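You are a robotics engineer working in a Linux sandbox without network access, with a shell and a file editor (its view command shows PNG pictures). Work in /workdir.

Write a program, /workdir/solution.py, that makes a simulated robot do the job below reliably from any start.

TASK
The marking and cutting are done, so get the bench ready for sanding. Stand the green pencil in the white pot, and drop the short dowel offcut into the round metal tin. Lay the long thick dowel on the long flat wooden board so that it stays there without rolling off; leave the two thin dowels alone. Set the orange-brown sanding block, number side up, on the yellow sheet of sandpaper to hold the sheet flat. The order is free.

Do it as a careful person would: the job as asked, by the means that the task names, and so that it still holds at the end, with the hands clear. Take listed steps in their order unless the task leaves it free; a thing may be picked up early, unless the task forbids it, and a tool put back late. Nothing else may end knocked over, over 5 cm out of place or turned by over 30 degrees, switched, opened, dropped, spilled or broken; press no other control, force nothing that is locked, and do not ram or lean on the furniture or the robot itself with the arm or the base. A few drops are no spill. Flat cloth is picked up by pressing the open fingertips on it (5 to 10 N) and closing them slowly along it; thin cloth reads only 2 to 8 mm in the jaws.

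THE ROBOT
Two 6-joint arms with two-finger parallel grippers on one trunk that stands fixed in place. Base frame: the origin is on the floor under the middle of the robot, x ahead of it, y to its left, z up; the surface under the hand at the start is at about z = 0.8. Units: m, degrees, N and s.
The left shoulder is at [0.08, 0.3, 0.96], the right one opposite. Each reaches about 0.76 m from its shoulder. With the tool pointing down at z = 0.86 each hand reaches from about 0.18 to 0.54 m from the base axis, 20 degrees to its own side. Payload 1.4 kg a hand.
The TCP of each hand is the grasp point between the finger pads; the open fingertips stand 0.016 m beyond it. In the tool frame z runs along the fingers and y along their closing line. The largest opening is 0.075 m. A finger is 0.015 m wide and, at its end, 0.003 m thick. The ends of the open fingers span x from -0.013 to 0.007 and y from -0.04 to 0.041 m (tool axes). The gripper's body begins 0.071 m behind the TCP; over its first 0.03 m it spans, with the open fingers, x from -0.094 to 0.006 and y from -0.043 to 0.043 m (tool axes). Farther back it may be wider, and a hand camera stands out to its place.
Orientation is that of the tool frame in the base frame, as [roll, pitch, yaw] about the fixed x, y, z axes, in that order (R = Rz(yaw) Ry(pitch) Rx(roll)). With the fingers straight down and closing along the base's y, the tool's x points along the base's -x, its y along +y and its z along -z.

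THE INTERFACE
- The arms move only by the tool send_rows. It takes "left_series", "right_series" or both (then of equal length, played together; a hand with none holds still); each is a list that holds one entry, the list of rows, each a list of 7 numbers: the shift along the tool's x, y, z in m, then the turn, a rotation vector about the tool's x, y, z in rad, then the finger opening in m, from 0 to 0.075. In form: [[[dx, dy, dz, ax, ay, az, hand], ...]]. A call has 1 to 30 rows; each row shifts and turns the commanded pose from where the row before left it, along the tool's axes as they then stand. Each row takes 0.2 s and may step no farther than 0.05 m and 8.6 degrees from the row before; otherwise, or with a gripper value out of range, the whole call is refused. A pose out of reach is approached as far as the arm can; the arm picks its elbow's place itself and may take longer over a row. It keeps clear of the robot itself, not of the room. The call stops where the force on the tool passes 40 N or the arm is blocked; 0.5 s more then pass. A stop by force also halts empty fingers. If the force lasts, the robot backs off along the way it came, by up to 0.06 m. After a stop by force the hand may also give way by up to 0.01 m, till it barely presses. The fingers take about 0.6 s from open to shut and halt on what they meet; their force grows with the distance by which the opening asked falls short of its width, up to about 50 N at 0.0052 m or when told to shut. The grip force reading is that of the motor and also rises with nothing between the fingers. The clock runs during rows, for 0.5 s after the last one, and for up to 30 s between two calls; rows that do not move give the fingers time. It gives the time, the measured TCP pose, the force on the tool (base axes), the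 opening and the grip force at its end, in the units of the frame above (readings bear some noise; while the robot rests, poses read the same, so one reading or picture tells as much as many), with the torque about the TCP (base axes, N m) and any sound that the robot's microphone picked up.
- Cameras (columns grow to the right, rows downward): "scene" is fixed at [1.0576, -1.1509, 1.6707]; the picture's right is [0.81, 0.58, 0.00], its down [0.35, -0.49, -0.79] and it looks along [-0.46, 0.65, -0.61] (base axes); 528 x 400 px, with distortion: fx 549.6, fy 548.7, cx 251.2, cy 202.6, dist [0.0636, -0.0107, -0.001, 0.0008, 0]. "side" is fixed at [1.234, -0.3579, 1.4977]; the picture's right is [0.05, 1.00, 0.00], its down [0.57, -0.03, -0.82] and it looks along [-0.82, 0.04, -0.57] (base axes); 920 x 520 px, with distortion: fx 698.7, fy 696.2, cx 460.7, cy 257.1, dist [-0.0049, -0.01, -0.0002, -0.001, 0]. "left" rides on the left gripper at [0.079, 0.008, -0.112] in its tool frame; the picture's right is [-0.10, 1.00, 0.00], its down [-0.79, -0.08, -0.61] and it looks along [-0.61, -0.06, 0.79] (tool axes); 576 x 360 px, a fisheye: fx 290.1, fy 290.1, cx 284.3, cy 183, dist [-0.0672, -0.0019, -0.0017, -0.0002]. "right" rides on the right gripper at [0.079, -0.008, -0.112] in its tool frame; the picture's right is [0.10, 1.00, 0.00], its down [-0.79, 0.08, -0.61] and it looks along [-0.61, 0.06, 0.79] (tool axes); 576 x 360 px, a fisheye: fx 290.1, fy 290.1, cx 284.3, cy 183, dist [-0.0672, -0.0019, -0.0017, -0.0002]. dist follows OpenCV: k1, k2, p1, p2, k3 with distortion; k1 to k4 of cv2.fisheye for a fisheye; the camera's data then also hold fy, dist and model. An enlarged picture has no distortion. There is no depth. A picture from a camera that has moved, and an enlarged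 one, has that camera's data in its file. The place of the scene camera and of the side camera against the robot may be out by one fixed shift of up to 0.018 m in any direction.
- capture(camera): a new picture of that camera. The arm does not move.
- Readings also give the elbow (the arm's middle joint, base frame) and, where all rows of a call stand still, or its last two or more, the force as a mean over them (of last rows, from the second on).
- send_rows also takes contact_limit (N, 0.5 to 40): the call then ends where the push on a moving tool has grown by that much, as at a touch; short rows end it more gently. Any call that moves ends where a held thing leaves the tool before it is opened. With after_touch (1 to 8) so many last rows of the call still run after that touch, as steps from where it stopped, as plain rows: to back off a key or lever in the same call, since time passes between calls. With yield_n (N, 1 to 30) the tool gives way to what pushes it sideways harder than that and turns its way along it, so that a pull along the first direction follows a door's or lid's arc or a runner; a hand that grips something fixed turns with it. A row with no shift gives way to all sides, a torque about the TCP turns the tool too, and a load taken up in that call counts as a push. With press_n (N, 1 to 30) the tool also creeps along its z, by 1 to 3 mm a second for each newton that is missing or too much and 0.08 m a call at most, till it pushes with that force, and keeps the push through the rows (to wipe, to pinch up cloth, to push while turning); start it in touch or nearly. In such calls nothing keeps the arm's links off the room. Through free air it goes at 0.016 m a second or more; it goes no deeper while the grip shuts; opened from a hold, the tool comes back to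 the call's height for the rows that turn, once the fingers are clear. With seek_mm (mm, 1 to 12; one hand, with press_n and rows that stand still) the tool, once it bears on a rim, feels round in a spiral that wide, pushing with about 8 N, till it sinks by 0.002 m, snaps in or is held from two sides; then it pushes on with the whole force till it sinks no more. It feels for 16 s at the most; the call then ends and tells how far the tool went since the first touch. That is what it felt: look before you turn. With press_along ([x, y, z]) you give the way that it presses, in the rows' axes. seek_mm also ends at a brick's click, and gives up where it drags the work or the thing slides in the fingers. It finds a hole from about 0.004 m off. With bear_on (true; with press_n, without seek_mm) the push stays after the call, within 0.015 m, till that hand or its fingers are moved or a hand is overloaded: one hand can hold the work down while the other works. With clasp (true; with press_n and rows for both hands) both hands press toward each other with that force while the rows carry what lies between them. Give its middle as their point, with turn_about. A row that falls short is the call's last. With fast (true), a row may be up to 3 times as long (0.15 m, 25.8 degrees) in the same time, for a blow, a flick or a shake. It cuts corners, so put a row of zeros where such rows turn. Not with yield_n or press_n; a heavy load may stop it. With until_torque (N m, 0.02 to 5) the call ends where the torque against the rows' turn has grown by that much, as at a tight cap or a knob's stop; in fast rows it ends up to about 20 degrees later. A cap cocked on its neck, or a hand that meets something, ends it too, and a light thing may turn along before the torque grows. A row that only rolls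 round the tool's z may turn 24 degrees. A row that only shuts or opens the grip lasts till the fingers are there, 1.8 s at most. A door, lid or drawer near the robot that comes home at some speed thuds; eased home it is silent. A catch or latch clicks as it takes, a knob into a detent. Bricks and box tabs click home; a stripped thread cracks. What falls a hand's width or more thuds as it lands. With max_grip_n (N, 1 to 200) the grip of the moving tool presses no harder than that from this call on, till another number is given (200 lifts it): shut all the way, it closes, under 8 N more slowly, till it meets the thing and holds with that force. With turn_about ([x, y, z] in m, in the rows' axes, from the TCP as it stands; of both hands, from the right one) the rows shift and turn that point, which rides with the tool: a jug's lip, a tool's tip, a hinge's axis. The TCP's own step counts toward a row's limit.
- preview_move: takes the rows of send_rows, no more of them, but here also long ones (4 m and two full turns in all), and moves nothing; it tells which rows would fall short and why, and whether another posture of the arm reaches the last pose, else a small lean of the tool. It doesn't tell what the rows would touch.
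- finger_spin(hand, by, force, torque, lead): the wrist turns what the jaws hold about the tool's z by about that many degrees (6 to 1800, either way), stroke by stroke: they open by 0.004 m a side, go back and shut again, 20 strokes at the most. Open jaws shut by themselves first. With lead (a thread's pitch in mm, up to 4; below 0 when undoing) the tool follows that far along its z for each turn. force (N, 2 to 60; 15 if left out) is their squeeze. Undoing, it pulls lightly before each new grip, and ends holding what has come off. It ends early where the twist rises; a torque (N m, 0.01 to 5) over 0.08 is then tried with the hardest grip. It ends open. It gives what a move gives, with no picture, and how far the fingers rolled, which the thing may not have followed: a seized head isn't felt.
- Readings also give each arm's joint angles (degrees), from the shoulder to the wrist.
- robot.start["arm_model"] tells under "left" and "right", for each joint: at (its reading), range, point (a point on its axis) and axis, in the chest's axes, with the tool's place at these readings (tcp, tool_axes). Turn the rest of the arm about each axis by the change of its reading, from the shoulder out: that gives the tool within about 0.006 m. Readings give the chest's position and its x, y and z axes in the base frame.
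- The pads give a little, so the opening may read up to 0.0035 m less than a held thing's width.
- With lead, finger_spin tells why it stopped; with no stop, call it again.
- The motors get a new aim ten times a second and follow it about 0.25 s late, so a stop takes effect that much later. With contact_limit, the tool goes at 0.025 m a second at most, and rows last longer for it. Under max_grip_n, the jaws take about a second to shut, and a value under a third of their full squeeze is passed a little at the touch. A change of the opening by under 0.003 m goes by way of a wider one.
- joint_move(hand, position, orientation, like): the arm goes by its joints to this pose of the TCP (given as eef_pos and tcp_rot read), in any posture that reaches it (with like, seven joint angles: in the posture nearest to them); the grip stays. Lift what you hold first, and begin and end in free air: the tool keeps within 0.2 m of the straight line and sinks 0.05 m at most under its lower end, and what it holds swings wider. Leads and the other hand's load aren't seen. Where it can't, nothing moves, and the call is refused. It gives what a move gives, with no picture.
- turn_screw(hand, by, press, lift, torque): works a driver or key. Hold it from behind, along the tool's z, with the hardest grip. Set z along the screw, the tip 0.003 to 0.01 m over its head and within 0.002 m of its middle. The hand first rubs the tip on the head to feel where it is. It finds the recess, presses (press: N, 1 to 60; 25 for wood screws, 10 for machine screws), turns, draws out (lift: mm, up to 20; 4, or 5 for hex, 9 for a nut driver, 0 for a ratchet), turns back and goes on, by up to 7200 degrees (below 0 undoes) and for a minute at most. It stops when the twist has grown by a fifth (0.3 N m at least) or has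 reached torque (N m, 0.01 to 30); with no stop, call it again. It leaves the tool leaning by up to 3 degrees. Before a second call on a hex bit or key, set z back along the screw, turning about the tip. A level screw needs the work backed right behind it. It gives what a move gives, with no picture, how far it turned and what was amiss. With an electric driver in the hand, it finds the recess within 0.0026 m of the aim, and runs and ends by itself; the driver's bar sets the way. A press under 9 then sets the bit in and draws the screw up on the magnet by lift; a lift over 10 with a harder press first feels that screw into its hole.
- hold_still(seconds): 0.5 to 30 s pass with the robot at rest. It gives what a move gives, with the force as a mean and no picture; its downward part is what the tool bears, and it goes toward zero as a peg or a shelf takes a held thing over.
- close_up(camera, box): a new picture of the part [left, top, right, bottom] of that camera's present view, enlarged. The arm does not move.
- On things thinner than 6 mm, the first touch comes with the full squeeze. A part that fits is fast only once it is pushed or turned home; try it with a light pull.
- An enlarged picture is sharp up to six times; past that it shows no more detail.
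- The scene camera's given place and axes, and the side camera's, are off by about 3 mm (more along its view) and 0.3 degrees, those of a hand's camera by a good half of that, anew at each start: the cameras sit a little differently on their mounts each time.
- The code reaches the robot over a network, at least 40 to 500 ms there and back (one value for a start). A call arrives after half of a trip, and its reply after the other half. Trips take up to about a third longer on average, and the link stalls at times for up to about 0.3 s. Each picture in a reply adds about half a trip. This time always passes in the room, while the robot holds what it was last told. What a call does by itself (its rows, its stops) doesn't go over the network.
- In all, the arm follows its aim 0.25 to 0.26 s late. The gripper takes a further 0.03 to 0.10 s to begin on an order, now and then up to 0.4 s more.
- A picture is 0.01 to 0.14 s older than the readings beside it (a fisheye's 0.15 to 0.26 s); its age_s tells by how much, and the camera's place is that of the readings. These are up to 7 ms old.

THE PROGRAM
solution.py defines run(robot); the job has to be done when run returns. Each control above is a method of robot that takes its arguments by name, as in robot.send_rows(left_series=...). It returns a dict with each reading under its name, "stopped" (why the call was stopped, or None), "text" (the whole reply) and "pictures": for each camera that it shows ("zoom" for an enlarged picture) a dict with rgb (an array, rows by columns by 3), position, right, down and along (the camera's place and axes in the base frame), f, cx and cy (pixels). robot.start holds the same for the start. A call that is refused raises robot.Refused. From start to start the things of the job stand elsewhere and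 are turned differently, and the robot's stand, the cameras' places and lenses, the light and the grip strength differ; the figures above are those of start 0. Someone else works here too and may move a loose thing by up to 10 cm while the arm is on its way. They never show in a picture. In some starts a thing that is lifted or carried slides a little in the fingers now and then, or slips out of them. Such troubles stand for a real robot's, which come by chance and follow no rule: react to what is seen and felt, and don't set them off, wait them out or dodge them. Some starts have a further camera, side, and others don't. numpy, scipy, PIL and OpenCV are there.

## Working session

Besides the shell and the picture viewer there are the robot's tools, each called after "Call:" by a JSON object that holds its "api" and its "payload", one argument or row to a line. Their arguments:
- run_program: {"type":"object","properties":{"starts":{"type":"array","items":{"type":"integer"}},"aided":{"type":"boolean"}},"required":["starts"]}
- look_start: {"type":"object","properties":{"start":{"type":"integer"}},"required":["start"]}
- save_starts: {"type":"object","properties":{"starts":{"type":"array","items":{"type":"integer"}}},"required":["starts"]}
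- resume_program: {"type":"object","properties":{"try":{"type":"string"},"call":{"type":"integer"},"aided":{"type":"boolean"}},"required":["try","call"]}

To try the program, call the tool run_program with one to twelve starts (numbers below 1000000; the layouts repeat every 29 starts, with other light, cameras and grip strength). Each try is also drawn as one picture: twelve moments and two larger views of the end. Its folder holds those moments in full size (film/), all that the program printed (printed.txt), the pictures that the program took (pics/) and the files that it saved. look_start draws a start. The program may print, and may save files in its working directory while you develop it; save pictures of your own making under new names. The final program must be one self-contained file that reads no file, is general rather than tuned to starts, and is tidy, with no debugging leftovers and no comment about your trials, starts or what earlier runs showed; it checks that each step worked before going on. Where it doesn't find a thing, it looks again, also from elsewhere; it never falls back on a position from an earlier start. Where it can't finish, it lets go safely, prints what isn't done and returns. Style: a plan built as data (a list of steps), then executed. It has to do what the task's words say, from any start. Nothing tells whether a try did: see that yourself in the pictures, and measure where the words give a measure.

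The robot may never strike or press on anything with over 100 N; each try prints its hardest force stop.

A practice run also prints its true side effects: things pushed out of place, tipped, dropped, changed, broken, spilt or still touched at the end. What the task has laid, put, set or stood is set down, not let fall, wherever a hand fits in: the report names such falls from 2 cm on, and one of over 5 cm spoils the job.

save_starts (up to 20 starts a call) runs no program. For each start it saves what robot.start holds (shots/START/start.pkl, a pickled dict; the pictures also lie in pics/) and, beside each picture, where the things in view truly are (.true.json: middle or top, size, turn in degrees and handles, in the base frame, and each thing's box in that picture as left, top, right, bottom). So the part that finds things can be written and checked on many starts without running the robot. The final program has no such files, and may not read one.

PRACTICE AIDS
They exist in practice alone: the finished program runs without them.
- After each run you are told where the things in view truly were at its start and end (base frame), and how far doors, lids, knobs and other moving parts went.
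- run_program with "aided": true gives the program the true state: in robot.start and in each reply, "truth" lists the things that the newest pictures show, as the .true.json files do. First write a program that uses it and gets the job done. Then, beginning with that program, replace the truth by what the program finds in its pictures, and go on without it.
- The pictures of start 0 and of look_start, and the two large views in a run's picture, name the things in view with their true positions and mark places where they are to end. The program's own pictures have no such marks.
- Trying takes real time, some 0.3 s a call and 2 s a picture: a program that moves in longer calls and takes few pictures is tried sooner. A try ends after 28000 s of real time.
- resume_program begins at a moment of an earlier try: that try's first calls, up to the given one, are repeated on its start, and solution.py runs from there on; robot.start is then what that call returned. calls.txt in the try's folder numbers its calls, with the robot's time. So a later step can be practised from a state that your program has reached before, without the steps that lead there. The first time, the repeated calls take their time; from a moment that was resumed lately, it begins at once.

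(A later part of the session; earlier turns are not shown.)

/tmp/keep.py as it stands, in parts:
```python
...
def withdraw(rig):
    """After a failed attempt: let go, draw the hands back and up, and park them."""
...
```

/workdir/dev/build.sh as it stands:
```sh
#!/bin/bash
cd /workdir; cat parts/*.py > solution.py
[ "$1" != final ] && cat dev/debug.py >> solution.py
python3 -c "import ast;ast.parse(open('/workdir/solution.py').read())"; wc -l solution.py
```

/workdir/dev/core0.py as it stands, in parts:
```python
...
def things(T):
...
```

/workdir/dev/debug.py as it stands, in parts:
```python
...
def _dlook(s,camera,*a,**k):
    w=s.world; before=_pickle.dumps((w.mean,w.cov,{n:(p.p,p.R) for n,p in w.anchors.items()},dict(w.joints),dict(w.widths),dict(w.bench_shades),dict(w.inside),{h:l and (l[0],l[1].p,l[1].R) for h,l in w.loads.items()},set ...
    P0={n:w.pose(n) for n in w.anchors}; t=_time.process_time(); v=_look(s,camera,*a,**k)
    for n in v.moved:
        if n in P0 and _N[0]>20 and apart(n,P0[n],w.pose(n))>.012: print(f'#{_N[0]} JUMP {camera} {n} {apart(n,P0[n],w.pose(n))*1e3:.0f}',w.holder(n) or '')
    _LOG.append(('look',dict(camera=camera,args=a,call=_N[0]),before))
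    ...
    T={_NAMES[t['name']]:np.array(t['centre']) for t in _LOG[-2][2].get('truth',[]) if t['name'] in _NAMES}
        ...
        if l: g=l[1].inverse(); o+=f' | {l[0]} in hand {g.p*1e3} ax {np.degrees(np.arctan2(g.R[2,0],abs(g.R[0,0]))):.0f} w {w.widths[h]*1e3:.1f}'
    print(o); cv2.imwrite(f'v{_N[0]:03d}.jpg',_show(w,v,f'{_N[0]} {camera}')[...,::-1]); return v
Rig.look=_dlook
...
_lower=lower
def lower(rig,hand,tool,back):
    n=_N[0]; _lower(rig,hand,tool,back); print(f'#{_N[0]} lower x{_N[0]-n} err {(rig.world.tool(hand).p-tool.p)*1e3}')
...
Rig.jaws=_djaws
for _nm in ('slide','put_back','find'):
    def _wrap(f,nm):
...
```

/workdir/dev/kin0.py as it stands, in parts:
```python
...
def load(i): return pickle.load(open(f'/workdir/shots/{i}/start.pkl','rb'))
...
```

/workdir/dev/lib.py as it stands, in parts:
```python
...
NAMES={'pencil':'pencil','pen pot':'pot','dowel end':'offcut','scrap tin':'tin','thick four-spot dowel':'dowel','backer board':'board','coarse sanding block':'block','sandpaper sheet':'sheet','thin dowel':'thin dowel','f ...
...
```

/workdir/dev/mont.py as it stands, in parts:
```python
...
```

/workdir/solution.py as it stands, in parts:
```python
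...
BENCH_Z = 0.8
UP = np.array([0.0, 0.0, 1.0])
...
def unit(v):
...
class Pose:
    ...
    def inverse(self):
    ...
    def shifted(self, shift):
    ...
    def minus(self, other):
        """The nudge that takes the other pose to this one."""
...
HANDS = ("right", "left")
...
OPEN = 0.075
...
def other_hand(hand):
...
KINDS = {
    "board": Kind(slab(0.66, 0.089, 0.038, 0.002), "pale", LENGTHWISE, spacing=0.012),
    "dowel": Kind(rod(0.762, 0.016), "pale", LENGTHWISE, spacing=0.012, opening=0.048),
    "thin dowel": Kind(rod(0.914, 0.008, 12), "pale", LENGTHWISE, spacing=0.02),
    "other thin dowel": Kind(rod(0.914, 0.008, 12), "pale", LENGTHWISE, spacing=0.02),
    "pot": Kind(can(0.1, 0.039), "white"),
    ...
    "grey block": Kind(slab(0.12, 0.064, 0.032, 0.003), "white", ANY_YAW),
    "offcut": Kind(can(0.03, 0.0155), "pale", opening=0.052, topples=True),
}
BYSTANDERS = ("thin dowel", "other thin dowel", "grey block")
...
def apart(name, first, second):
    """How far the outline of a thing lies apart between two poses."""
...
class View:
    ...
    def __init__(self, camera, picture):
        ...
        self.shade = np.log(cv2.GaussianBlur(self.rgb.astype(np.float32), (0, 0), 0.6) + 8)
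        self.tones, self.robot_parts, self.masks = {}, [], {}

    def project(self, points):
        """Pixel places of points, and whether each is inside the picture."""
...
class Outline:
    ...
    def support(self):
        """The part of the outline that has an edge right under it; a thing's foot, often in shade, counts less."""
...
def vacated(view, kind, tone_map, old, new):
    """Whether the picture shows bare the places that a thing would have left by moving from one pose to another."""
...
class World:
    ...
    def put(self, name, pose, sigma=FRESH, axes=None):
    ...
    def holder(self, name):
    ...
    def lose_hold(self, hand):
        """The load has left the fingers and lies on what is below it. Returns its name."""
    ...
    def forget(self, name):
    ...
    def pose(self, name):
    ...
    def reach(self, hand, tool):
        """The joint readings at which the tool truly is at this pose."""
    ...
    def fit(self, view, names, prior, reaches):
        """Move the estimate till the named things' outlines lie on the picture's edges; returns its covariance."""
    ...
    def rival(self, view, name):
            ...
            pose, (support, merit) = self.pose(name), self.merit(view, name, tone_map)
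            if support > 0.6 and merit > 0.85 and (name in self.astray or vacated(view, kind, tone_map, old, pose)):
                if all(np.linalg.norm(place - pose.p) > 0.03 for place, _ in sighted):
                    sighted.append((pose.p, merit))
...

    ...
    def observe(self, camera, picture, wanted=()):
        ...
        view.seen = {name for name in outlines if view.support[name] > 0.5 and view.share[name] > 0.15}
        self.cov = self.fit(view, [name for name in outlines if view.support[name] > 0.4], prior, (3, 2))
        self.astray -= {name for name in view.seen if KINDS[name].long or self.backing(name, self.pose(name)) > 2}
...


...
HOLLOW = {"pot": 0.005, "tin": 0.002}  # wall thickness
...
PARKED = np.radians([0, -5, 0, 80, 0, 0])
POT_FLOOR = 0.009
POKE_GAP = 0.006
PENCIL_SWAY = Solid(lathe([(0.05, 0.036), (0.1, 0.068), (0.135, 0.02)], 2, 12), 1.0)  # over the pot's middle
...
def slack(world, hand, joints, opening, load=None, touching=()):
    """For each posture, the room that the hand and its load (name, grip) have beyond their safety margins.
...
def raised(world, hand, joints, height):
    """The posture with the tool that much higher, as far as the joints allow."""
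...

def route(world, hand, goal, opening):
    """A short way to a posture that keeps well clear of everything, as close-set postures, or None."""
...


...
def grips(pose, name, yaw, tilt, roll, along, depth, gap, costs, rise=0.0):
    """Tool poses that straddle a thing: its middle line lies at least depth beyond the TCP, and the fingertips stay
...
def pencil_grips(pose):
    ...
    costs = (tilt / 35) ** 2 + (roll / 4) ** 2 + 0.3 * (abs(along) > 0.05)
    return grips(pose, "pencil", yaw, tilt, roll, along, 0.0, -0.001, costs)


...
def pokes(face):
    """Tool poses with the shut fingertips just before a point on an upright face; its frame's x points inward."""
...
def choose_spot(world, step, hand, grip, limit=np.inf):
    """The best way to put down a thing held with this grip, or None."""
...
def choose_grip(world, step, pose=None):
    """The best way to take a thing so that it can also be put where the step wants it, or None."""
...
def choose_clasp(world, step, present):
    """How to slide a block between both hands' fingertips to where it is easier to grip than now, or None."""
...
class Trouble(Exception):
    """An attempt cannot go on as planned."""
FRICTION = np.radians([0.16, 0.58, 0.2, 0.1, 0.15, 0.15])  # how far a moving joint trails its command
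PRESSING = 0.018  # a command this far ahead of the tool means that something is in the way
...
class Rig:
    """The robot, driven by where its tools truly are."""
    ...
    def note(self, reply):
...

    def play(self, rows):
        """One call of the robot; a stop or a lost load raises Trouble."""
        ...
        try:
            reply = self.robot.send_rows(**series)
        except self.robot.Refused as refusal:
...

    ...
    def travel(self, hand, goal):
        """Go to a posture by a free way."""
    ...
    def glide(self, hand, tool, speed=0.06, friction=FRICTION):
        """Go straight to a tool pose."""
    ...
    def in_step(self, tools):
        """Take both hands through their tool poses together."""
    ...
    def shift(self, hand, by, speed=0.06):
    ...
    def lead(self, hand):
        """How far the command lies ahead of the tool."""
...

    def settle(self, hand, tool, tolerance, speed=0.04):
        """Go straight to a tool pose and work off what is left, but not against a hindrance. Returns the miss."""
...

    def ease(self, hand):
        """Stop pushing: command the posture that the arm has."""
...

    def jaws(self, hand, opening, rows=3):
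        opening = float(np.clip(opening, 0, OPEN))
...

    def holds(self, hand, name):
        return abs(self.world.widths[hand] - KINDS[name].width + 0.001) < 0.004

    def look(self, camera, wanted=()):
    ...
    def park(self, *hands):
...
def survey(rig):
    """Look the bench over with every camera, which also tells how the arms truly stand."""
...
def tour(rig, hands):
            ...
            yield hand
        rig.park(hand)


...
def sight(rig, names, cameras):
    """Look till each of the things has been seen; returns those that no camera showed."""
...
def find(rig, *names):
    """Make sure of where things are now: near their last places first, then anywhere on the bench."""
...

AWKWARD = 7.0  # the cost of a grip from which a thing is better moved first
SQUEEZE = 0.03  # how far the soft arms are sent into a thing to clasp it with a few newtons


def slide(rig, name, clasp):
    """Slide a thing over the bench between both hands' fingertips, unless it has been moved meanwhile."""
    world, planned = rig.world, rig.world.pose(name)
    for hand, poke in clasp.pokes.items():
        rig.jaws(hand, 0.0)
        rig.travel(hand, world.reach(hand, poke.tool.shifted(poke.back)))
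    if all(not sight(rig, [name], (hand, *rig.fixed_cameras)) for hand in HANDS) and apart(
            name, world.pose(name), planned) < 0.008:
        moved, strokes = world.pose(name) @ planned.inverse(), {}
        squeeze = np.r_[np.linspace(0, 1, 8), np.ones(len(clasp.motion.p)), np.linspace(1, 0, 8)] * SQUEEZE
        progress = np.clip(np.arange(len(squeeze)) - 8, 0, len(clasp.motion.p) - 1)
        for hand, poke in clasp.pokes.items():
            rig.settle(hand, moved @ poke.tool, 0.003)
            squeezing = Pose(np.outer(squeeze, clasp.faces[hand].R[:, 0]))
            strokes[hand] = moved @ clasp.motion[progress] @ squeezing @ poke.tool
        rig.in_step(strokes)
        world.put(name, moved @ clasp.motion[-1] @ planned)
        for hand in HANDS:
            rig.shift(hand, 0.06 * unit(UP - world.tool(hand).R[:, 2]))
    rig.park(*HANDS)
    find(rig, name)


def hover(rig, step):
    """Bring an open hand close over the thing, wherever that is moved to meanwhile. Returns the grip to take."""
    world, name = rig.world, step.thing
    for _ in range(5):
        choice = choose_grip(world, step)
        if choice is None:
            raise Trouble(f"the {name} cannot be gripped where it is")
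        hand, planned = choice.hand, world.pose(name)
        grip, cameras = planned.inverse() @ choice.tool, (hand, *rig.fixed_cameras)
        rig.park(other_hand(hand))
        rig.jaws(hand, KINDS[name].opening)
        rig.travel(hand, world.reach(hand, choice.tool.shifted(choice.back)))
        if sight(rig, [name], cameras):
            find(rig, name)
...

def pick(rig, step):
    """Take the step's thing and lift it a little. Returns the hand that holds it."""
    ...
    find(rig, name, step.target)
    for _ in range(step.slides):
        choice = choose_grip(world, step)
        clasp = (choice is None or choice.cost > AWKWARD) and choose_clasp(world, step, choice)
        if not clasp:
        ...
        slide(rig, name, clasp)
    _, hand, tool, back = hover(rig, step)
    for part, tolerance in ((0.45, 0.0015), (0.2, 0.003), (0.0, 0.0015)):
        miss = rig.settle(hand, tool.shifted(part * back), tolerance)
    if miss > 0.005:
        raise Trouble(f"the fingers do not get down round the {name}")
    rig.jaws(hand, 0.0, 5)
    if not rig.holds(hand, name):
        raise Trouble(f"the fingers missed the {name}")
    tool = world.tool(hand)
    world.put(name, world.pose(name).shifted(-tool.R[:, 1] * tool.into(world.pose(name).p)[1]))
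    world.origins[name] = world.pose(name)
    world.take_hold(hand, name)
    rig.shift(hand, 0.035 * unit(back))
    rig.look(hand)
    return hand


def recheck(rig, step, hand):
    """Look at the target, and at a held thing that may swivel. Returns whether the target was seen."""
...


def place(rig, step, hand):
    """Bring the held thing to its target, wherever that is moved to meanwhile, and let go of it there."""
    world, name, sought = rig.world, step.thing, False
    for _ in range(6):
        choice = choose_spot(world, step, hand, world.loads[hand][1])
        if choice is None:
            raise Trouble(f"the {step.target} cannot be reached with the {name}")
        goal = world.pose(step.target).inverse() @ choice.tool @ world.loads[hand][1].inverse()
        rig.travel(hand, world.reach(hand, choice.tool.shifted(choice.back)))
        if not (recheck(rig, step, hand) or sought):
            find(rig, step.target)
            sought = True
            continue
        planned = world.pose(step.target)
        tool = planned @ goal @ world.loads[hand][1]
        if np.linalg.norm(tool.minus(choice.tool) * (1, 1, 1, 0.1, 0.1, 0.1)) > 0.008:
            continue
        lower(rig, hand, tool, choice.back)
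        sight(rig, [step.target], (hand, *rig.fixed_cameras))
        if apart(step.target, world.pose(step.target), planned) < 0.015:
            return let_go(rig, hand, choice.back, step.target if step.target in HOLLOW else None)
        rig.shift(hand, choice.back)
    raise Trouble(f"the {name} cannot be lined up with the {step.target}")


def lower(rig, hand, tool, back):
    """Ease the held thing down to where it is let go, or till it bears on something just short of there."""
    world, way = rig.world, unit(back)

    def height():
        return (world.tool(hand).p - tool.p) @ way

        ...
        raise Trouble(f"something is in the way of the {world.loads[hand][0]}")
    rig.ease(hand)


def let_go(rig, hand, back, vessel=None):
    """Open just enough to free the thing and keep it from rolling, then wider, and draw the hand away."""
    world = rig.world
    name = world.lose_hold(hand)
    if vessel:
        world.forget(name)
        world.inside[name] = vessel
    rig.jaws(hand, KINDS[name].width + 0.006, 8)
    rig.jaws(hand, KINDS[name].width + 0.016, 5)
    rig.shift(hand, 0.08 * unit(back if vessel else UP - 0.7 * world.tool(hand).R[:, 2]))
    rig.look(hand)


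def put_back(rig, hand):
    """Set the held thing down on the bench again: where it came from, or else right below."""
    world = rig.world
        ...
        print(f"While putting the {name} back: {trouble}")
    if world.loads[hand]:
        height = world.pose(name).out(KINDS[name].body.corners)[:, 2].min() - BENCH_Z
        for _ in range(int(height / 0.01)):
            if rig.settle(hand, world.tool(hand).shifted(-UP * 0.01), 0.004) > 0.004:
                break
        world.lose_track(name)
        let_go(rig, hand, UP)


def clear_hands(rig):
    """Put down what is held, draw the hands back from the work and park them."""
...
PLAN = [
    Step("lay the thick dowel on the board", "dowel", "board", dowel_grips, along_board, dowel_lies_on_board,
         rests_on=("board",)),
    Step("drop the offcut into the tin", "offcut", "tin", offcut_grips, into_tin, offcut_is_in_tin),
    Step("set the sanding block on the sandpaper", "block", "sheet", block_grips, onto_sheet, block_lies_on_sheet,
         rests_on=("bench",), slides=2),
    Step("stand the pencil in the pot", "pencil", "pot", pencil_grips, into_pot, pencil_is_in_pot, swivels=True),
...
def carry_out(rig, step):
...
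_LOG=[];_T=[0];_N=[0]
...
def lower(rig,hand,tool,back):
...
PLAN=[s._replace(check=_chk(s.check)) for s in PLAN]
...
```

```bash
cd /workdir; cat > dev/exp_release.py <<'EOF'

def _truth(rig):
    r=_LOG[-1][2] if _LOG[-1][0]!='look' else _LOG[-2][2]
    t=[t for t in r.get('truth',[]) if t['name']=='coarse sanding block']; return t[0] if t else None
def _exp(robot):
    rig=Rig(robot); survey(rig); w=rig.world; step=PLAN[2]; carry_out(rig,PLAN[0]); res={k:[] for k in 'ABC'}; hand=None
    def rows(hand,op,n,**k):
        rig.openings[hand]=op; r=robot.send_rows(**{hand+'_series':[[[0,0,0,0,0,0,op]]*n]},**k); rig.note(r); return r
    for cyc in range(45):
        v='ABC'[cyc%3]
        try:
            if hand is None:
                hand=pick(rig,step); c=choose_spot(w,step,hand,w.loads[hand][1]); rig.travel(hand,w.reach(hand,c.tool.shifted(c.back))); lower(rig,hand,c.tool,c.back); rig.look('scene')
                tool=c.tool; w.lose_hold(hand); rows(hand,.075,5); rig.look('scene')
            r=rows(hand,0.,8,max_grip_n=12 if v=='B' else 200); g=r[hand+'_grasp_force']
            if not rig.holds(hand,'block'): raise Trouble('miss')
            rig.shift(hand,UP*.015); lower(rig,hand,tool,UP*.015); a=_truth(rig)
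            rows(hand,.075 if v=='C' else .070,8); b=_truth(rig); d=np.linalg.norm((np.array(b['centre'])-a['centre'])[:2])*1e3
            res[v].append(int(round(d)))
            if d>6 or b.get('tilt',0)>10: print('kick',v,cyc,a,b,g); raise Trouble('kick')
        except Trouble as t:
            print(t); 
            if hand: rows(hand,.075,5,max_grip_n=200)
            clear_hands(rig); hand=None
            if 'cannot' in str(t): break
    print(res, 'tool tilt',np.degrees(np.arccos(-tool.R[2,2])).round())
_run=_exp
EOF
dev/build.sh; cat dev/exp_release.py >> solution.py
```

```text
1683 solution.py
```

Call:
{"api": "run_program", "payload": {
  "starts": [203,65,68],
  "aided": true
}}

```text
start 203: the program ran to its end; ended at 749 s after 444 calls; force stops 0; side effects: none; picture: runs/017_start203/film.png
truly, at the start (base frame, m): pencil middle [0.525, -0.286, 0.804], turned -82.0 degrees; pen pot middle [0.561, -0.638, 0.85], turned -158.0 degrees; dowel end middle [0.548, -0.509, 0.815], turned -111.0 degrees; scrap tin middle [0.623, -0.327, 0.835], turned -22.0 degrees; thick four-spot dowel middle [0.45, -0.33, 0.816], turned 90.0 degrees; backer board top top [0.331, -0.332, 0.838], turned 93.0 degrees; coarse sanding block middle [0.553, 0.095, 0.816], turned 18.0 degrees; sandpaper sheet middle [0.57, -0.11, 0.8], its own corners [[0.649, -0.154, 0.8], [0.629, -0.041, 0.8], [0.491, -0.065, 0.8], [0.511, -0.179, 0.8]], 100% lying open; tape measure middle [0.34, 0.32, 0.833], turned 110.0 degrees; backer board middle [0.331, -0.332, 0.819], turned 93.0 degrees; sander switch middle [0.451, 0.507, 0.887], slid to 0.0 (shut 0.0, open 0.016); palm sander middle [0.415, 0.524, 0.867], turned 164.0 degrees; battery pack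 middle [0.339, 0.568, 0.885], turned 162.0 degrees; fine sanding block middle [0.7, 0.33, 0.816], turned 82.0 degrees; thin dowel middle [0.747, -0.24, 0.808], turned 90.0 degrees; thin dowel middle [0.786, -0.27, 0.808], turned 90.0 degrees
truly, at the end (base frame, m): pencil middle [0.525, -0.286, 0.804], turned -82.0 degrees; pen pot middle [0.561, -0.638, 0.85], turned -158.0 degrees; dowel end middle [0.548, -0.509, 0.815], turned -111.0 degrees; scrap tin middle [0.623, -0.327, 0.835], turned -22.0 degrees; thick four-spot dowel middle [0.333, -0.333, 0.854], turned 93.0 degrees; backer board top top [0.331, -0.332, 0.838], turned 93.0 degrees; coarse sanding block middle [0.58, -0.109, 0.816], turned 8.0 degrees; sandpaper sheet middle [0.531, -0.124, 0.8], its own corners [[0.601, -0.182, 0.8], [0.601, -0.067, 0.8], [0.461, -0.067, 0.8], [0.461, -0.182, 0.8]], 100% lying open; thin dowel middle [0.747, -0.24, 0.808], turned 90.0 degrees; tape measure middle [0.34, 0.32, 0.833], turned 110.0 degrees; thin dowel middle [0.786, -0.27, 0.808], turned 90.0 degrees; battery pack middle [0.339, 0.568, 0.885], turned 162.0 degrees; palm sander middle [0.415, 0.524, 0.867], turned 164.0 degrees; backer board middle [0.331, -0.332, 0.819], turned 93.0 degrees
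truly, parts that move: sander switch slides from 0 (shut) to 16 (open) mm: 0 at the start, 0 to 0 on the way, 0 at the end; drill direction switch slides from -6 (shut) to 6 (open) mm: 6 at the start, 6 to 6 on the way, 6 at the end; drill trigger slides from 0 (shut) to 10 (open) mm: -0 at the start, -0 to -0 on the way, -0 at the end
{'A': [0, 0, 1, 0, 0, 1, 1, 1, 0, 0, 0, 0, 4, 0, 0], 'B': [0, 1, 0, 0, 0, 0, 1, 0, 0, 0, 0, 0, 0, 0, 0], 'C': [0, 0, 0, 1, 0, 0, 1, 0, 0, 0, 0, 0, 0, 1, 3]} tool tilt 40.0

start 65: the program ran to its end; ended at 842 s after 456 calls; force stops 0; side effects: sandpaper was pushed out of place; picture: runs/017_start65/film.png
truly, at the start (base frame, m): pencil middle [0.484, -0.411, 0.804], turned 74.0 degrees; pen pot middle [0.549, -0.708, 0.85], turned 169.0 degrees; dowel end middle [0.536, -0.529, 0.815], turned 25.0 degrees; scrap tin middle [0.593, -0.436, 0.835], turned 179.0 degrees; thick four-spot dowel middle [0.4, -0.43, 0.816], turned 90.0 degrees; backer board top top [0.281, -0.432, 0.838], turned 93.0 degrees; coarse sanding block middle [0.496, 0.008, 0.816], turned 11.0 degrees; sandpaper sheet middle [0.52, -0.21, 0.8], its own corners [[0.599, -0.254, 0.8], [0.579, -0.141, 0.8], [0.441, -0.165, 0.8], [0.461, -0.279, 0.8]], 100% lying open; sander switch middle [0.401, 0.407, 0.887], slid to 0.0 (shut 0.0, open 0.016); palm sander middle [0.365, 0.424, 0.867], turned 164.0 degrees; tape measure middle [0.29, 0.22, 0.833], turned 110.0 degrees; battery pack middle [0.289, 0.468, 0.885], turned 162.0 degrees; backer board middle [0.281, -0.432, 0.819], turned 93.0 degrees; fine sanding block middle [0.65, 0.23, 0.816], turned 82.0 degrees; cordless drill middle [0.349, -0.958, 0.936], turned -62.0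 degrees; battery pack middle [0.348, -0.956, 0.823], turned -62.0 degrees
truly, at the end (base frame, m): pencil middle [0.452, -0.432, 0.804], turned 98.0 degrees; pen pot middle [0.549, -0.708, 0.85], turned 169.0 degrees; dowel end middle [0.536, -0.529, 0.815], turned 25.0 degrees; scrap tin middle [0.593, -0.436, 0.835], turned 179.0 degrees; thick four-spot dowel middle [0.28, -0.424, 0.854], turned 93.0 degrees; backer board top top [0.281, -0.432, 0.838], turned 93.0 degrees; coarse sanding block middle [0.518, -0.209, 0.816], turned 10.0 degrees; sandpaper sheet middle [0.41, -0.305, 0.8], its own corners [[0.475, -0.367, 0.8], [0.483, -0.252, 0.8], [0.344, -0.243, 0.8], [0.336, -0.357, 0.8]], 100% lying open; thin dowel middle [0.697, -0.34, 0.808], turned 90.0 degrees; tape measure middle [0.29, 0.22, 0.833], turned 110.0 degrees; thin dowel middle [0.736, -0.37, 0.808], turned 90.0 degrees; backer board middle [0.281, -0.432, 0.819], turned 93.0 degrees; fine sanding block middle [0.65, 0.23, 0.816], turned 82.0 degrees
truly, parts that move: sander switch slides from 0 (shut) to 16 (open) mm: 0 at the start, 0 to 0 on the way, 0 at the end; drill direction switch slides from -6 (shut) to 6 (open) mm: 6 at the start, 6 to 6 on the way, 6 at the end
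#57 JUMP right block 91 
kick C 17 {'name': 'coarse sanding block', 'centre': [0.516, -0.209, 0.818], 'size': [0.12, 0.064, 0.032], 'yaw': 10.0, 'tilt': 2, 'foot_top_z': [0.8, 0.837]} {'name': 'coarse sanding block', 'centre'
kick
#225 JUMP scene block 34 
{'A': [1, 1, 0, 0, 0, 0, 0, 0, 1, 0, 0, 0, 1, 0, 0], 'B': [0, 0, 0, 0, 0, 0, 0, 0, 0, 0, 0, 0, 1, 0, 0], 'C': [0, 0, 0, 0, 0, 36, 0, 1, 0, 0, 0, 0, 0, 0, 0]} tool tilt 15.0

start 68: the program ran to its end; ended at 717 s after 454 calls; force stops 0; side effects: sandpaper was pushed out of place; picture: runs/017_start68/film.png
truly, at the start (base frame, m): pencil middle [0.536, -0.406, 0.804], turned 81.0 degrees; pen pot middle [0.602, -0.611, 0.85], turned 47.0 degrees; dowel end middle [0.635, -0.515, 0.815], turned -63.0 degrees; scrap tin middle [0.631, -0.3, 0.835], turned 73.0 degrees; thick four-spot dowel middle [0.45, -0.38, 0.816], turned 90.0 degrees; backer board top top [0.331, -0.382, 0.838], turned 93.0 degrees; coarse sanding block middle [0.564, -0.007, 0.816], turned -18.0 degrees; sandpaper sheet middle [0.57, -0.16, 0.8], its own corners [[0.649, -0.204, 0.8], [0.629, -0.091, 0.8], [0.491, -0.115, 0.8], [0.511, -0.229, 0.8]], 100% lying open; tape measure middle [0.34, 0.27, 0.833], turned 110.0 degrees; sander switch middle [0.451, 0.457, 0.887], slid to 0.0 (shut 0.0, open 0.016); palm sander middle [0.415, 0.474, 0.867], turned 164.0 degrees; battery pack middle [0.339, 0.518, 0.885], turned 162.0 degrees; backer board middle [0.331, -0.382, 0.819], turned 93.0 degrees; fine sanding block middle [0.7, 0.28, 0.816], turned 82.0 degrees; cordless drill middle [0.399, -0.908, 0.936], turned -62.0 degrees; battery pack middle [0.398, -0.906, 0.823], turned -62.0 degrees
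truly, at the end (base frame, m): pencil middle [0.536, -0.406, 0.804], turned 81.0 degrees; pen pot middle [0.602, -0.611, 0.85], turned 47.0 degrees; dowel end middle [0.635, -0.515, 0.815], turned -63.0 degrees; scrap tin middle [0.631, -0.3, 0.835], turned 73.0 degrees; thick four-spot dowel middle [0.332, -0.383, 0.854], turned 93.0 degrees; backer board top top [0.331, -0.382, 0.838], turned 93.0 degrees; coarse sanding block middle [0.572, -0.16, 0.816], turned 12.0 degrees; sandpaper sheet middle [0.631, -0.145, 0.8], its own corners [[0.714, -0.181, 0.8], [0.683, -0.071, 0.8], [0.548, -0.108, 0.801], [0.579, -0.219, 0.8]], 100% lying open; thin dowel middle [0.747, -0.29, 0.808], turned 90.0 degrees; tape measure middle [0.34, 0.27, 0.833], turned 110.0 degrees; sander switch middle [0.451, 0.457, 0.887], slid to 0.0 (shut 0.0, open 0.016); battery pack middle [0.339, 0.518, 0.885], turned 162.0 degrees; thin dowel middle [0.786, -0.32, 0.808], turned 90.0 degrees; palm sander middle [0.415, 0.474, 0.867], turned 164.0 degrees; backer board middle [0.331, -0.382, 0.819], turned 93.0 degrees
truly, parts that move: sander switch slides from 0 (shut) to 16 (open) mm: 0 at the start, 0 to 0 on the way, 0 at the end; drill direction switch slides from -6 (shut) to 6 (open) mm: 6 at the start, 6 to 6 on the way, 6 at the end
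{'A': [0, 1, 1, 0, 0, 0, 0, 0, 0, 0, 2, 0, 1, 0, 1], 'B': [0, 0, 0, 0, 1, 1, 1, 0, 1, 0, 1, 1, 0, 0, 0], 'C': [0, 0, 1, 0, 0, 0, 0, 1, 0, 0, 0, 0, 0, 5, 0]} tool tilt 30.0
```

```bash
cd /workdir/dev; export OPENBLAS_NUM_THREADS=1; cat > t_h.py <<'EOF'
from lib import *
for run in sys.argv[1:]:
    L=[e for e in pickle.load(open(glob.glob('/workdir/runs/'+run+'*')[0]+'/log.pkl','rb')) if e[0]!='look']; last=None; o=[]; small=np.zeros(2)
    for n,e in enumerate(L):
        r=e[2]; T={NAMES.get(t['name']):t for t in r.get('truth',[])}
        if 'sheet' in T:
            c=np.array(T['sheet']['own_corners']).mean(0)[:2]*1e3
            if last is not None:
                d=c-last
                if np.linalg.norm(d)>3: o.append(f"#{n} {d} w{r['right_width']*1e3:.0f} foot{T.get('block',{}).get('foot_top_z',[0])[0]}")
                else: small+=d
            last=c
    print(run,'small sum',small,o[:14])
EOF
python t_h.py 017_start203 017_start65 017_start68; python t_h.py $(ls ../runs | grep ^016)
```

```text
017_start203 small sum [-19.5  -1.8] ['#74 [-3.8 -1.8] w63 foot0.802', '#82 [-3.5 -1.5] w64 foot0.802', '#90 [-3.  -1.8] w63 foot0.802', '#98 [-4.  -1.8] w63 foot0.803', '#106 [-3.5 -1.5] w64 foot0.801', '#114 [-3.  -1.2] w63 foot0.803', '#129 [-3. -1.] w64 foot0.801', '#280 [3.8 1.2] w63 foot0.804', '#381 [ 0.5 -3.8] w64 foot0.8']
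017_start65 small sum [-8.5 -5. ] ['#88 [-3.5 -0.5] w63 foot0.808', '#99 [3.  0.5] w63 foot0.8', '#103 [-3. -1.] w63 foot0.808', '#131 [3.5 0.8] w63 foot0.8', '#135 [-3.3 -0.5] w63 foot0.807', '#155 [3.  0.5] w63 foot0.8', '#163 [4.  0.8] w63 foot0.8', '#167 [-3.  -0.2] w63 foot0.807', '#186 [3.8 1. ] w63 foot0.8', '#202 [4.8 0.5] w63 foot0.8', '#203 [4.3 1. ] w63 foot0.8', '#210 [5.8 1. ] w63 foot0.8', '#221 [-2.5 -2. ] w75 foot0.8', '#302 [-4.  -0.8] w63 foot0.8']
017_start68 small sum [27.5  8.5] ['#85 [-3. -1.] w63 foot0.801', '#93 [-4.2 -1.5] w63 foot0.804', '#117 [-3.  -0.8] w63 foot0.801', '#141 [-4.  -1.2] w63 foot0.801', '#173 [-3.5 -1. ] w63 foot0.802', '#189 [-4.2 -0.7] w63 foot0.802', '#193 [4. 1.] w63 foot0.8', '#209 [4.2 1.2] w63 foot0.8', '#217 [4. 1.] w63 foot0.8', '#230 [-4.5 -1.5] w63 foot0.801', '#238 [-3.  -0.8] w63 foot0.8', '#242 [5.  1.5] w63 foot0.8', '#243 [4. 1.] w63 foot0.8', '#251 [6.  1.2] w63 foot0.8']
016_start203 small sum [ 2.2 -2.2] ['#105 [-3.2 -2.8] w70 foot0.8', '#107 [ 2.  -8.3] w75 foot0.8', '#124 [-3.5 -1.5] w63 foot0.821']
016_start204 small sum [ 0.  -0.2] []
016_start205 small sum [-0.2 -0.5] []
016_start206 small sum [ 0.  -0.2] []
016_start207 small sum [-0.5 -1. ] []
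016_start208 small sum [ 1.  -1.8] []
016_start209 small sum [0. 0.] []
016_start210 small sum [-1.  -0.2] ['#130 [-6.  -1.5] w63 foot0.8']
016_start211 small sum [ 0.  -1.2] []
016_start212 small sum [ 0.  -0.5] []
016_start213 small sum [0. 0.] []
016_start214 small sum [0.5 2.8] []
```

```bash
cd /workdir; cp -r parts parts_v3; python - <<'EOF'
import re
def sub(p,a,b,cnt=1):
    s=open(p).read(); assert a in s,(p,a); open(p,'w').write(s.replace(a,b) if cnt==0 else s.replace(a,b,cnt))
def cut(p,a,b,new):
    s=open(p).read(); i=s.index(a); j=s.index(b,i); open(p,'w').write(s[:i]+new+s[j:])
V,W,P,R,J=[f'/workdir/parts/{n}.py' for n in('30_vision','40_world','50_planning','60_rig','70_job')]
sub(V,'opening=0.052, topples','opening=0.045, topples')
sub(V,'        self.tones, self.robot_parts, self.masks = {}, [], {}\n','''        self.tones, self.robot_parts, self.masks = {}, [], {}
        self.seen, self.doubted = set(), set()  # things that it shows in their places, and that it speaks against
''')
sub(W,'''            if support > 0.6 and merit > 0.85 and (name in self.astray or vacated(view, kind, tone_map, old, pose)):
                if all(''','''            fits = support > 0.6 and merit > 0.85
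            if fits and name not in self.astray and not vacated(view, kind, tone_map, old, pose):
                view.doubted.add(name)
            elif fits:
                if all(''')
sub(W,'''        self.cov = self.fit(view, [name for name in outlines if''','''        view.doubted |= {name for name in outlines if view.support[name] < 0.4 and view.share[name] > 0.15}
        self.cov = self.fit(view, [name for name in outlines if''')
sub(P,'return grips(pose, "pencil", yaw, tilt, roll, along, 0.0, -0.001, costs)','return grips(pose, "pencil", yaw, tilt, roll, along, 0.0, -0.004, costs)')
sub(P,'''def route(world, hand, goal, opening):''','''def overhead(world, hand, tool):
    """The posture straight over a tool pose at which the fingers are higher than any of the job's things."""
    return raised(world, hand, world.reach(hand, tool), max(0.0, OVERHEAD_Z - tool.p[2]))


def is_free(world, hand, tool, back, opening, touching):
    """Whether the last stretch to a tool pose is still free."""
    joints = world.reach(hand, tool.shifted(np.outer((0, 0.4, 1), back)))
    return slack(world, hand, joints, opening, world.loads[hand], touching).min() > -0.002


def route(world, hand, goal, opening):''')
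sub(P,'POT_FLOOR = 0.009\n','OVERHEAD_Z = BENCH_Z + 0.135\nPOT_FLOOR = 0.009\n')

sub(R,'    def play(self, rows):','    def play(self, rows, **options):')
sub(R,'self.robot.send_rows(**series)','self.robot.send_rows(**series, **options)')
cut(R,'    def settle(','    def ease(','''    def settle(self, hand, tool, tolerance, sideways=np.inf):
        """Go straight to a tool pose and work off what is left, but not against a hindrance. Returns the miss.

        Along the closing line the tolerance may be tighter."""
        for boldness in (1, 0.6, 0.4, 0.3, 0.2, 0.2):
            self.glide(hand, tool, 0.04, boldness * FRICTION)
            miss = tool.p - self.world.tool(hand).p
            arrived = np.linalg.norm(miss) < tolerance and abs(miss @ tool.R[:, 1]) < sideways
            if arrived or self.lead(hand) @ unit(miss) > PRESSING:
                break
        return np.linalg.norm(miss)

''')
cut(R,'    def jaws(','    def holds(','''    def withdraw(self, hand):
        """Stop pushing, and draw the hand up and back till it is over the job's things."""
        tool = self.world.tool(hand)
        if tool.p[2] < OVERHEAD_Z - 0.01:
            way = unit(UP - 0.5 * tool.R[:, 2])
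            self.ease(hand)
            self.shift(hand, way * min(0.07, (OVERHEAD_Z - tool.p[2]) / way[2]))
            self.travel(hand, overhead(self.world, hand, self.world.tool(hand)))

    def jaws(self, hand, opening, rows=3, force=200):
        self.openings[hand] = float(np.clip(opening, 0, OPEN))
        self.play({hand: np.tile(self.aims[hand], (1 + rows, 1))}, max_grip_n=force)

''')

cut(J,'AWKWARD = 7.0','def pick(','''AWKWARD = 7.0  # the cost of a grip from which a thing is better moved first
SQUEEZE = 0.03  # how far the soft arms are sent into a thing to clasp it with a few newtons
LIGHT_GRIP = 8


def glance(rig, hands, name):
    """Look at a thing and at all that a shove could have brought into the hands' way. Returns what is amiss."""
    world = rig.world
    unseen = {name} | {other for other in world.anchors.keys() - {*BYSTANDERS, "sheet"} for hand in hands
                       if not (KINDS[other].long or world.holder(other))
                       and np.linalg.norm((world.pose(other).p - world.tool(hand).p)[:2]) < 0.22}
    doubted = {name}
    for camera in (*hands, *rig.fixed_cameras):
        if unseen or camera in hands:
            view = rig.look(camera, [other for other in KINDS if other in unseen])
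            unseen, doubted = unseen - view.seen, doubted | view.doubted
    return unseen & doubted


def close_in(rig, name, choices, stages, wary):
    """Bring hands toward the tool poses chosen at a thing, looking round before and after each stage.

    Returns how little the thing has moved since the choice; where too much has changed, backs off and returns None."""
    world, planned, hands = rig.world, rig.world.pose(name), [choice.hand for choice in choices]
    for _, hand, tool, back in choices:
        rig.travel(hand, overhead(world, hand, tool.shifted(back)))
    for part in (*stages, None):
        amiss = {other for other in glance(rig, hands, name) if wary or other == name}
        moved = world.pose(name) @ planned.inverse()
        if amiss or apart(name, world.pose(name), planned) > 0.012 or not all(
                is_free(world, hand, moved @ tool, back, rig.openings[hand], (name, "bench"))
                for _, hand, tool, back in choices):
            break
        if part is None:
            return moved
        if any(rig.settle(hand, (moved @ tool).shifted(part * back), 0.004) > 0.009 for _, hand, tool, back in choices):
            break
    for hand in hands:
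        rig.withdraw(hand)
    if amiss:
        rig.park(*hands)
        find(rig, *amiss)
    return None


def slide(rig, name, clasp):
    """Slide a thing over the bench between both hands' fingertips."""
    world, planned = rig.world, rig.world.pose(name)
    for hand in HANDS:
        rig.jaws(hand, 0.0)
    moved = close_in(rig, name, clasp.pokes.values(), (1.0, 0.5, 0.0), True)
    if moved:
        squeeze = np.r_[np.linspace(0, 1, 8), np.ones(len(clasp.motion.p)), np.linspace(1, 0, 8)] * SQUEEZE
        motion = moved @ clasp.motion[np.clip(np.arange(len(squeeze)) - 8, 0, len(clasp.motion.p) - 1)]
        rig.in_step({hand: motion @ poke.tool.shifted(np.outer(squeeze, clasp.faces[hand].R[:, 0]))
                     for hand, poke in clasp.pokes.items()})
        world.put(name, motion[-1] @ planned)
        for hand in HANDS:
            rig.shift(hand, 0.06 * unit(UP - world.tool(hand).R[:, 2]))
    rig.park(*HANDS)
    find(rig, name)


def hover(rig, step):
    """Bring an open hand close over the thing, wherever that is moved to meanwhile. Returns the grip to take."""
    world, name, slides = rig.world, step.thing, step.slides
    for attempt in range(5 + slides):
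        choice = choose_grip(world, step)
        clasp = slides and (choice is None or choice.cost > AWKWARD) and choose_clasp(world, step, choice)
        if clasp:
            slide(rig, name, clasp)
            slides -= 1
        elif choice:
            rig.park(other_hand(choice.hand))
            rig.jaws(choice.hand, KINDS[name].opening)
            moved = close_in(rig, name, [choice], (1.0, 0.65), wary=attempt == 0)
            if moved:
                return choice._replace(tool=moved @ choice.tool)
        else:
            raise Trouble(f"the {name} cannot be gripped where it is")
    raise Trouble(f"the hand does not get over the {name}")


''')
cut(J,'    for _ in range(step.slides):\n        choice = choose_grip(world, step)\n        clasp = (choice','    rig.jaws(hand, 0.0, 5)','''    _, hand, tool, back = hover(rig, step)
    for part, tolerance, sideways in ((0.45, 0.004, 0.0015), (0.2, 0.005, 0.002), (0.0, 0.003, 0.002)):
        if rig.settle(hand, tool.shifted(part * back), tolerance, sideways) > 0.009:
            raise Trouble(f"the fingers do not get down round the {name}")
''')
sub(J,'''    rig.shift(hand, 0.035 * unit(back))
    rig.look(hand)
''','''    rig.ease(hand)
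    rig.shift(hand, 0.035 * unit(back))
    rig.look(hand)
    if step.target in HOLLOW:
        rig.travel(hand, overhead(world, hand, world.tool(hand)))
''')
cut(J,'def recheck(','def place(','')
cut(J,'def place(','def lower(','''def place(rig, step, hand):
    """Bring the held thing to its target, wherever that is moved to meanwhile, and let go of it there."""
    world, name, target, sought = rig.world, step.thing, step.target, False
    for _ in range(6):
        choice = choose_spot(world, step, hand, world.loads[hand][1])
        if choice is None:
            raise Trouble(f"the {target} cannot be reached with the {name}")
        goal = world.pose(target).inverse() @ choice.tool @ world.loads[hand][1].inverse()
        rig.travel(hand, world.reach(hand, choice.tool.shifted(choice.back)))
        amiss = glance(rig, [hand], target)
        if amiss and not sought:
            find(rig, *amiss)
            sought = True
            continue
        for camera in rig.fixed_cameras if step.swivels else ():
            rig.look(camera, [name])
        planned = world.pose(target)
        tool = planned @ goal @ world.loads[hand][1]
        if np.linalg.norm(tool.minus(choice.tool) * (1, 1, 1, 0.1, 0.1, 0.1)) > 0.008 or not is_free(
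                world, hand, tool, choice.back, KINDS[name].width + 0.014, step.rests_on):
            continue
        lower(rig, hand, tool, choice.back)
        sight(rig, [target], (hand, *rig.fixed_cameras))
        if apart(target, world.pose(target), planned) < 0.015:
            return let_go(rig, hand, choice.back, target if target in HOLLOW else None)
        rig.shift(hand, choice.back)
    raise Trouble(f"the {name} cannot be lined up with the {target}")


''')
cut(J,'def let_go(','def put_back(','''def let_go(rig, hand, back, vessel=None):
    """Slacken the grip, open just enough to keep the thing from rolling, then wider, and draw the hand away."""
    world = rig.world
    rig.jaws(hand, 0.0, 4, LIGHT_GRIP)
    name = world.lose_hold(hand)
    if vessel:
        world.forget(name)
        world.inside[name] = vessel
    rig.jaws(hand, KINDS[name].width + 0.006, 8, LIGHT_GRIP)
    rig.jaws(hand, KINDS[name].width + 0.016, 5)
    rig.shift(hand, 0.08 * unit(back if vessel else UP - 0.7 * world.tool(hand).R[:, 2]))
    rig.look(hand)


''')
cut(J,'            tool = world.tool(hand)\n            if world.loads[hand]:\n                put_back','            rig.park(hand)\n        except','''            if world.loads[hand]:
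                put_back(rig, hand)
            elif world.widths[hand] > rig.openings[hand] + 0.002:
                rig.jaws(hand, world.widths[hand] + 0.012)
            rig.withdraw(hand)
''')
sub(J,'rests_on=("bench",), slides=2)','rests_on=("bench",), slides=3)')
D='/workdir/dev/debug.py'
sub(D,"for _nm in ('slide','put_back','find'):","""_ci=close_in
def close_in(rig,name,*a,**k):
    r=_ci(rig,name,*a,**k)
    if not r: print(f'{_N[0]} backed off',name)
    return r
_gl=glance
def glance(rig,*a):
    r=_gl(rig,*a)
    if r: print(f'{_N[0]} amiss',r)
    return r
for _nm in ('slide','put_back','find'):""")
sub(D,"    print(o); cv2","    print(o,v.doubted-v.seen or ''); cv2")
EOF
dev/build.sh; grep -n "min(0.07\|def withdraw" solution.py
```

```text
1747 solution.py
1268:    def withdraw(self, hand):
1274:            self.shift(hand, way * min(0.07, (OVERHEAD_Z - tool.p[2]) / way[2]))
```

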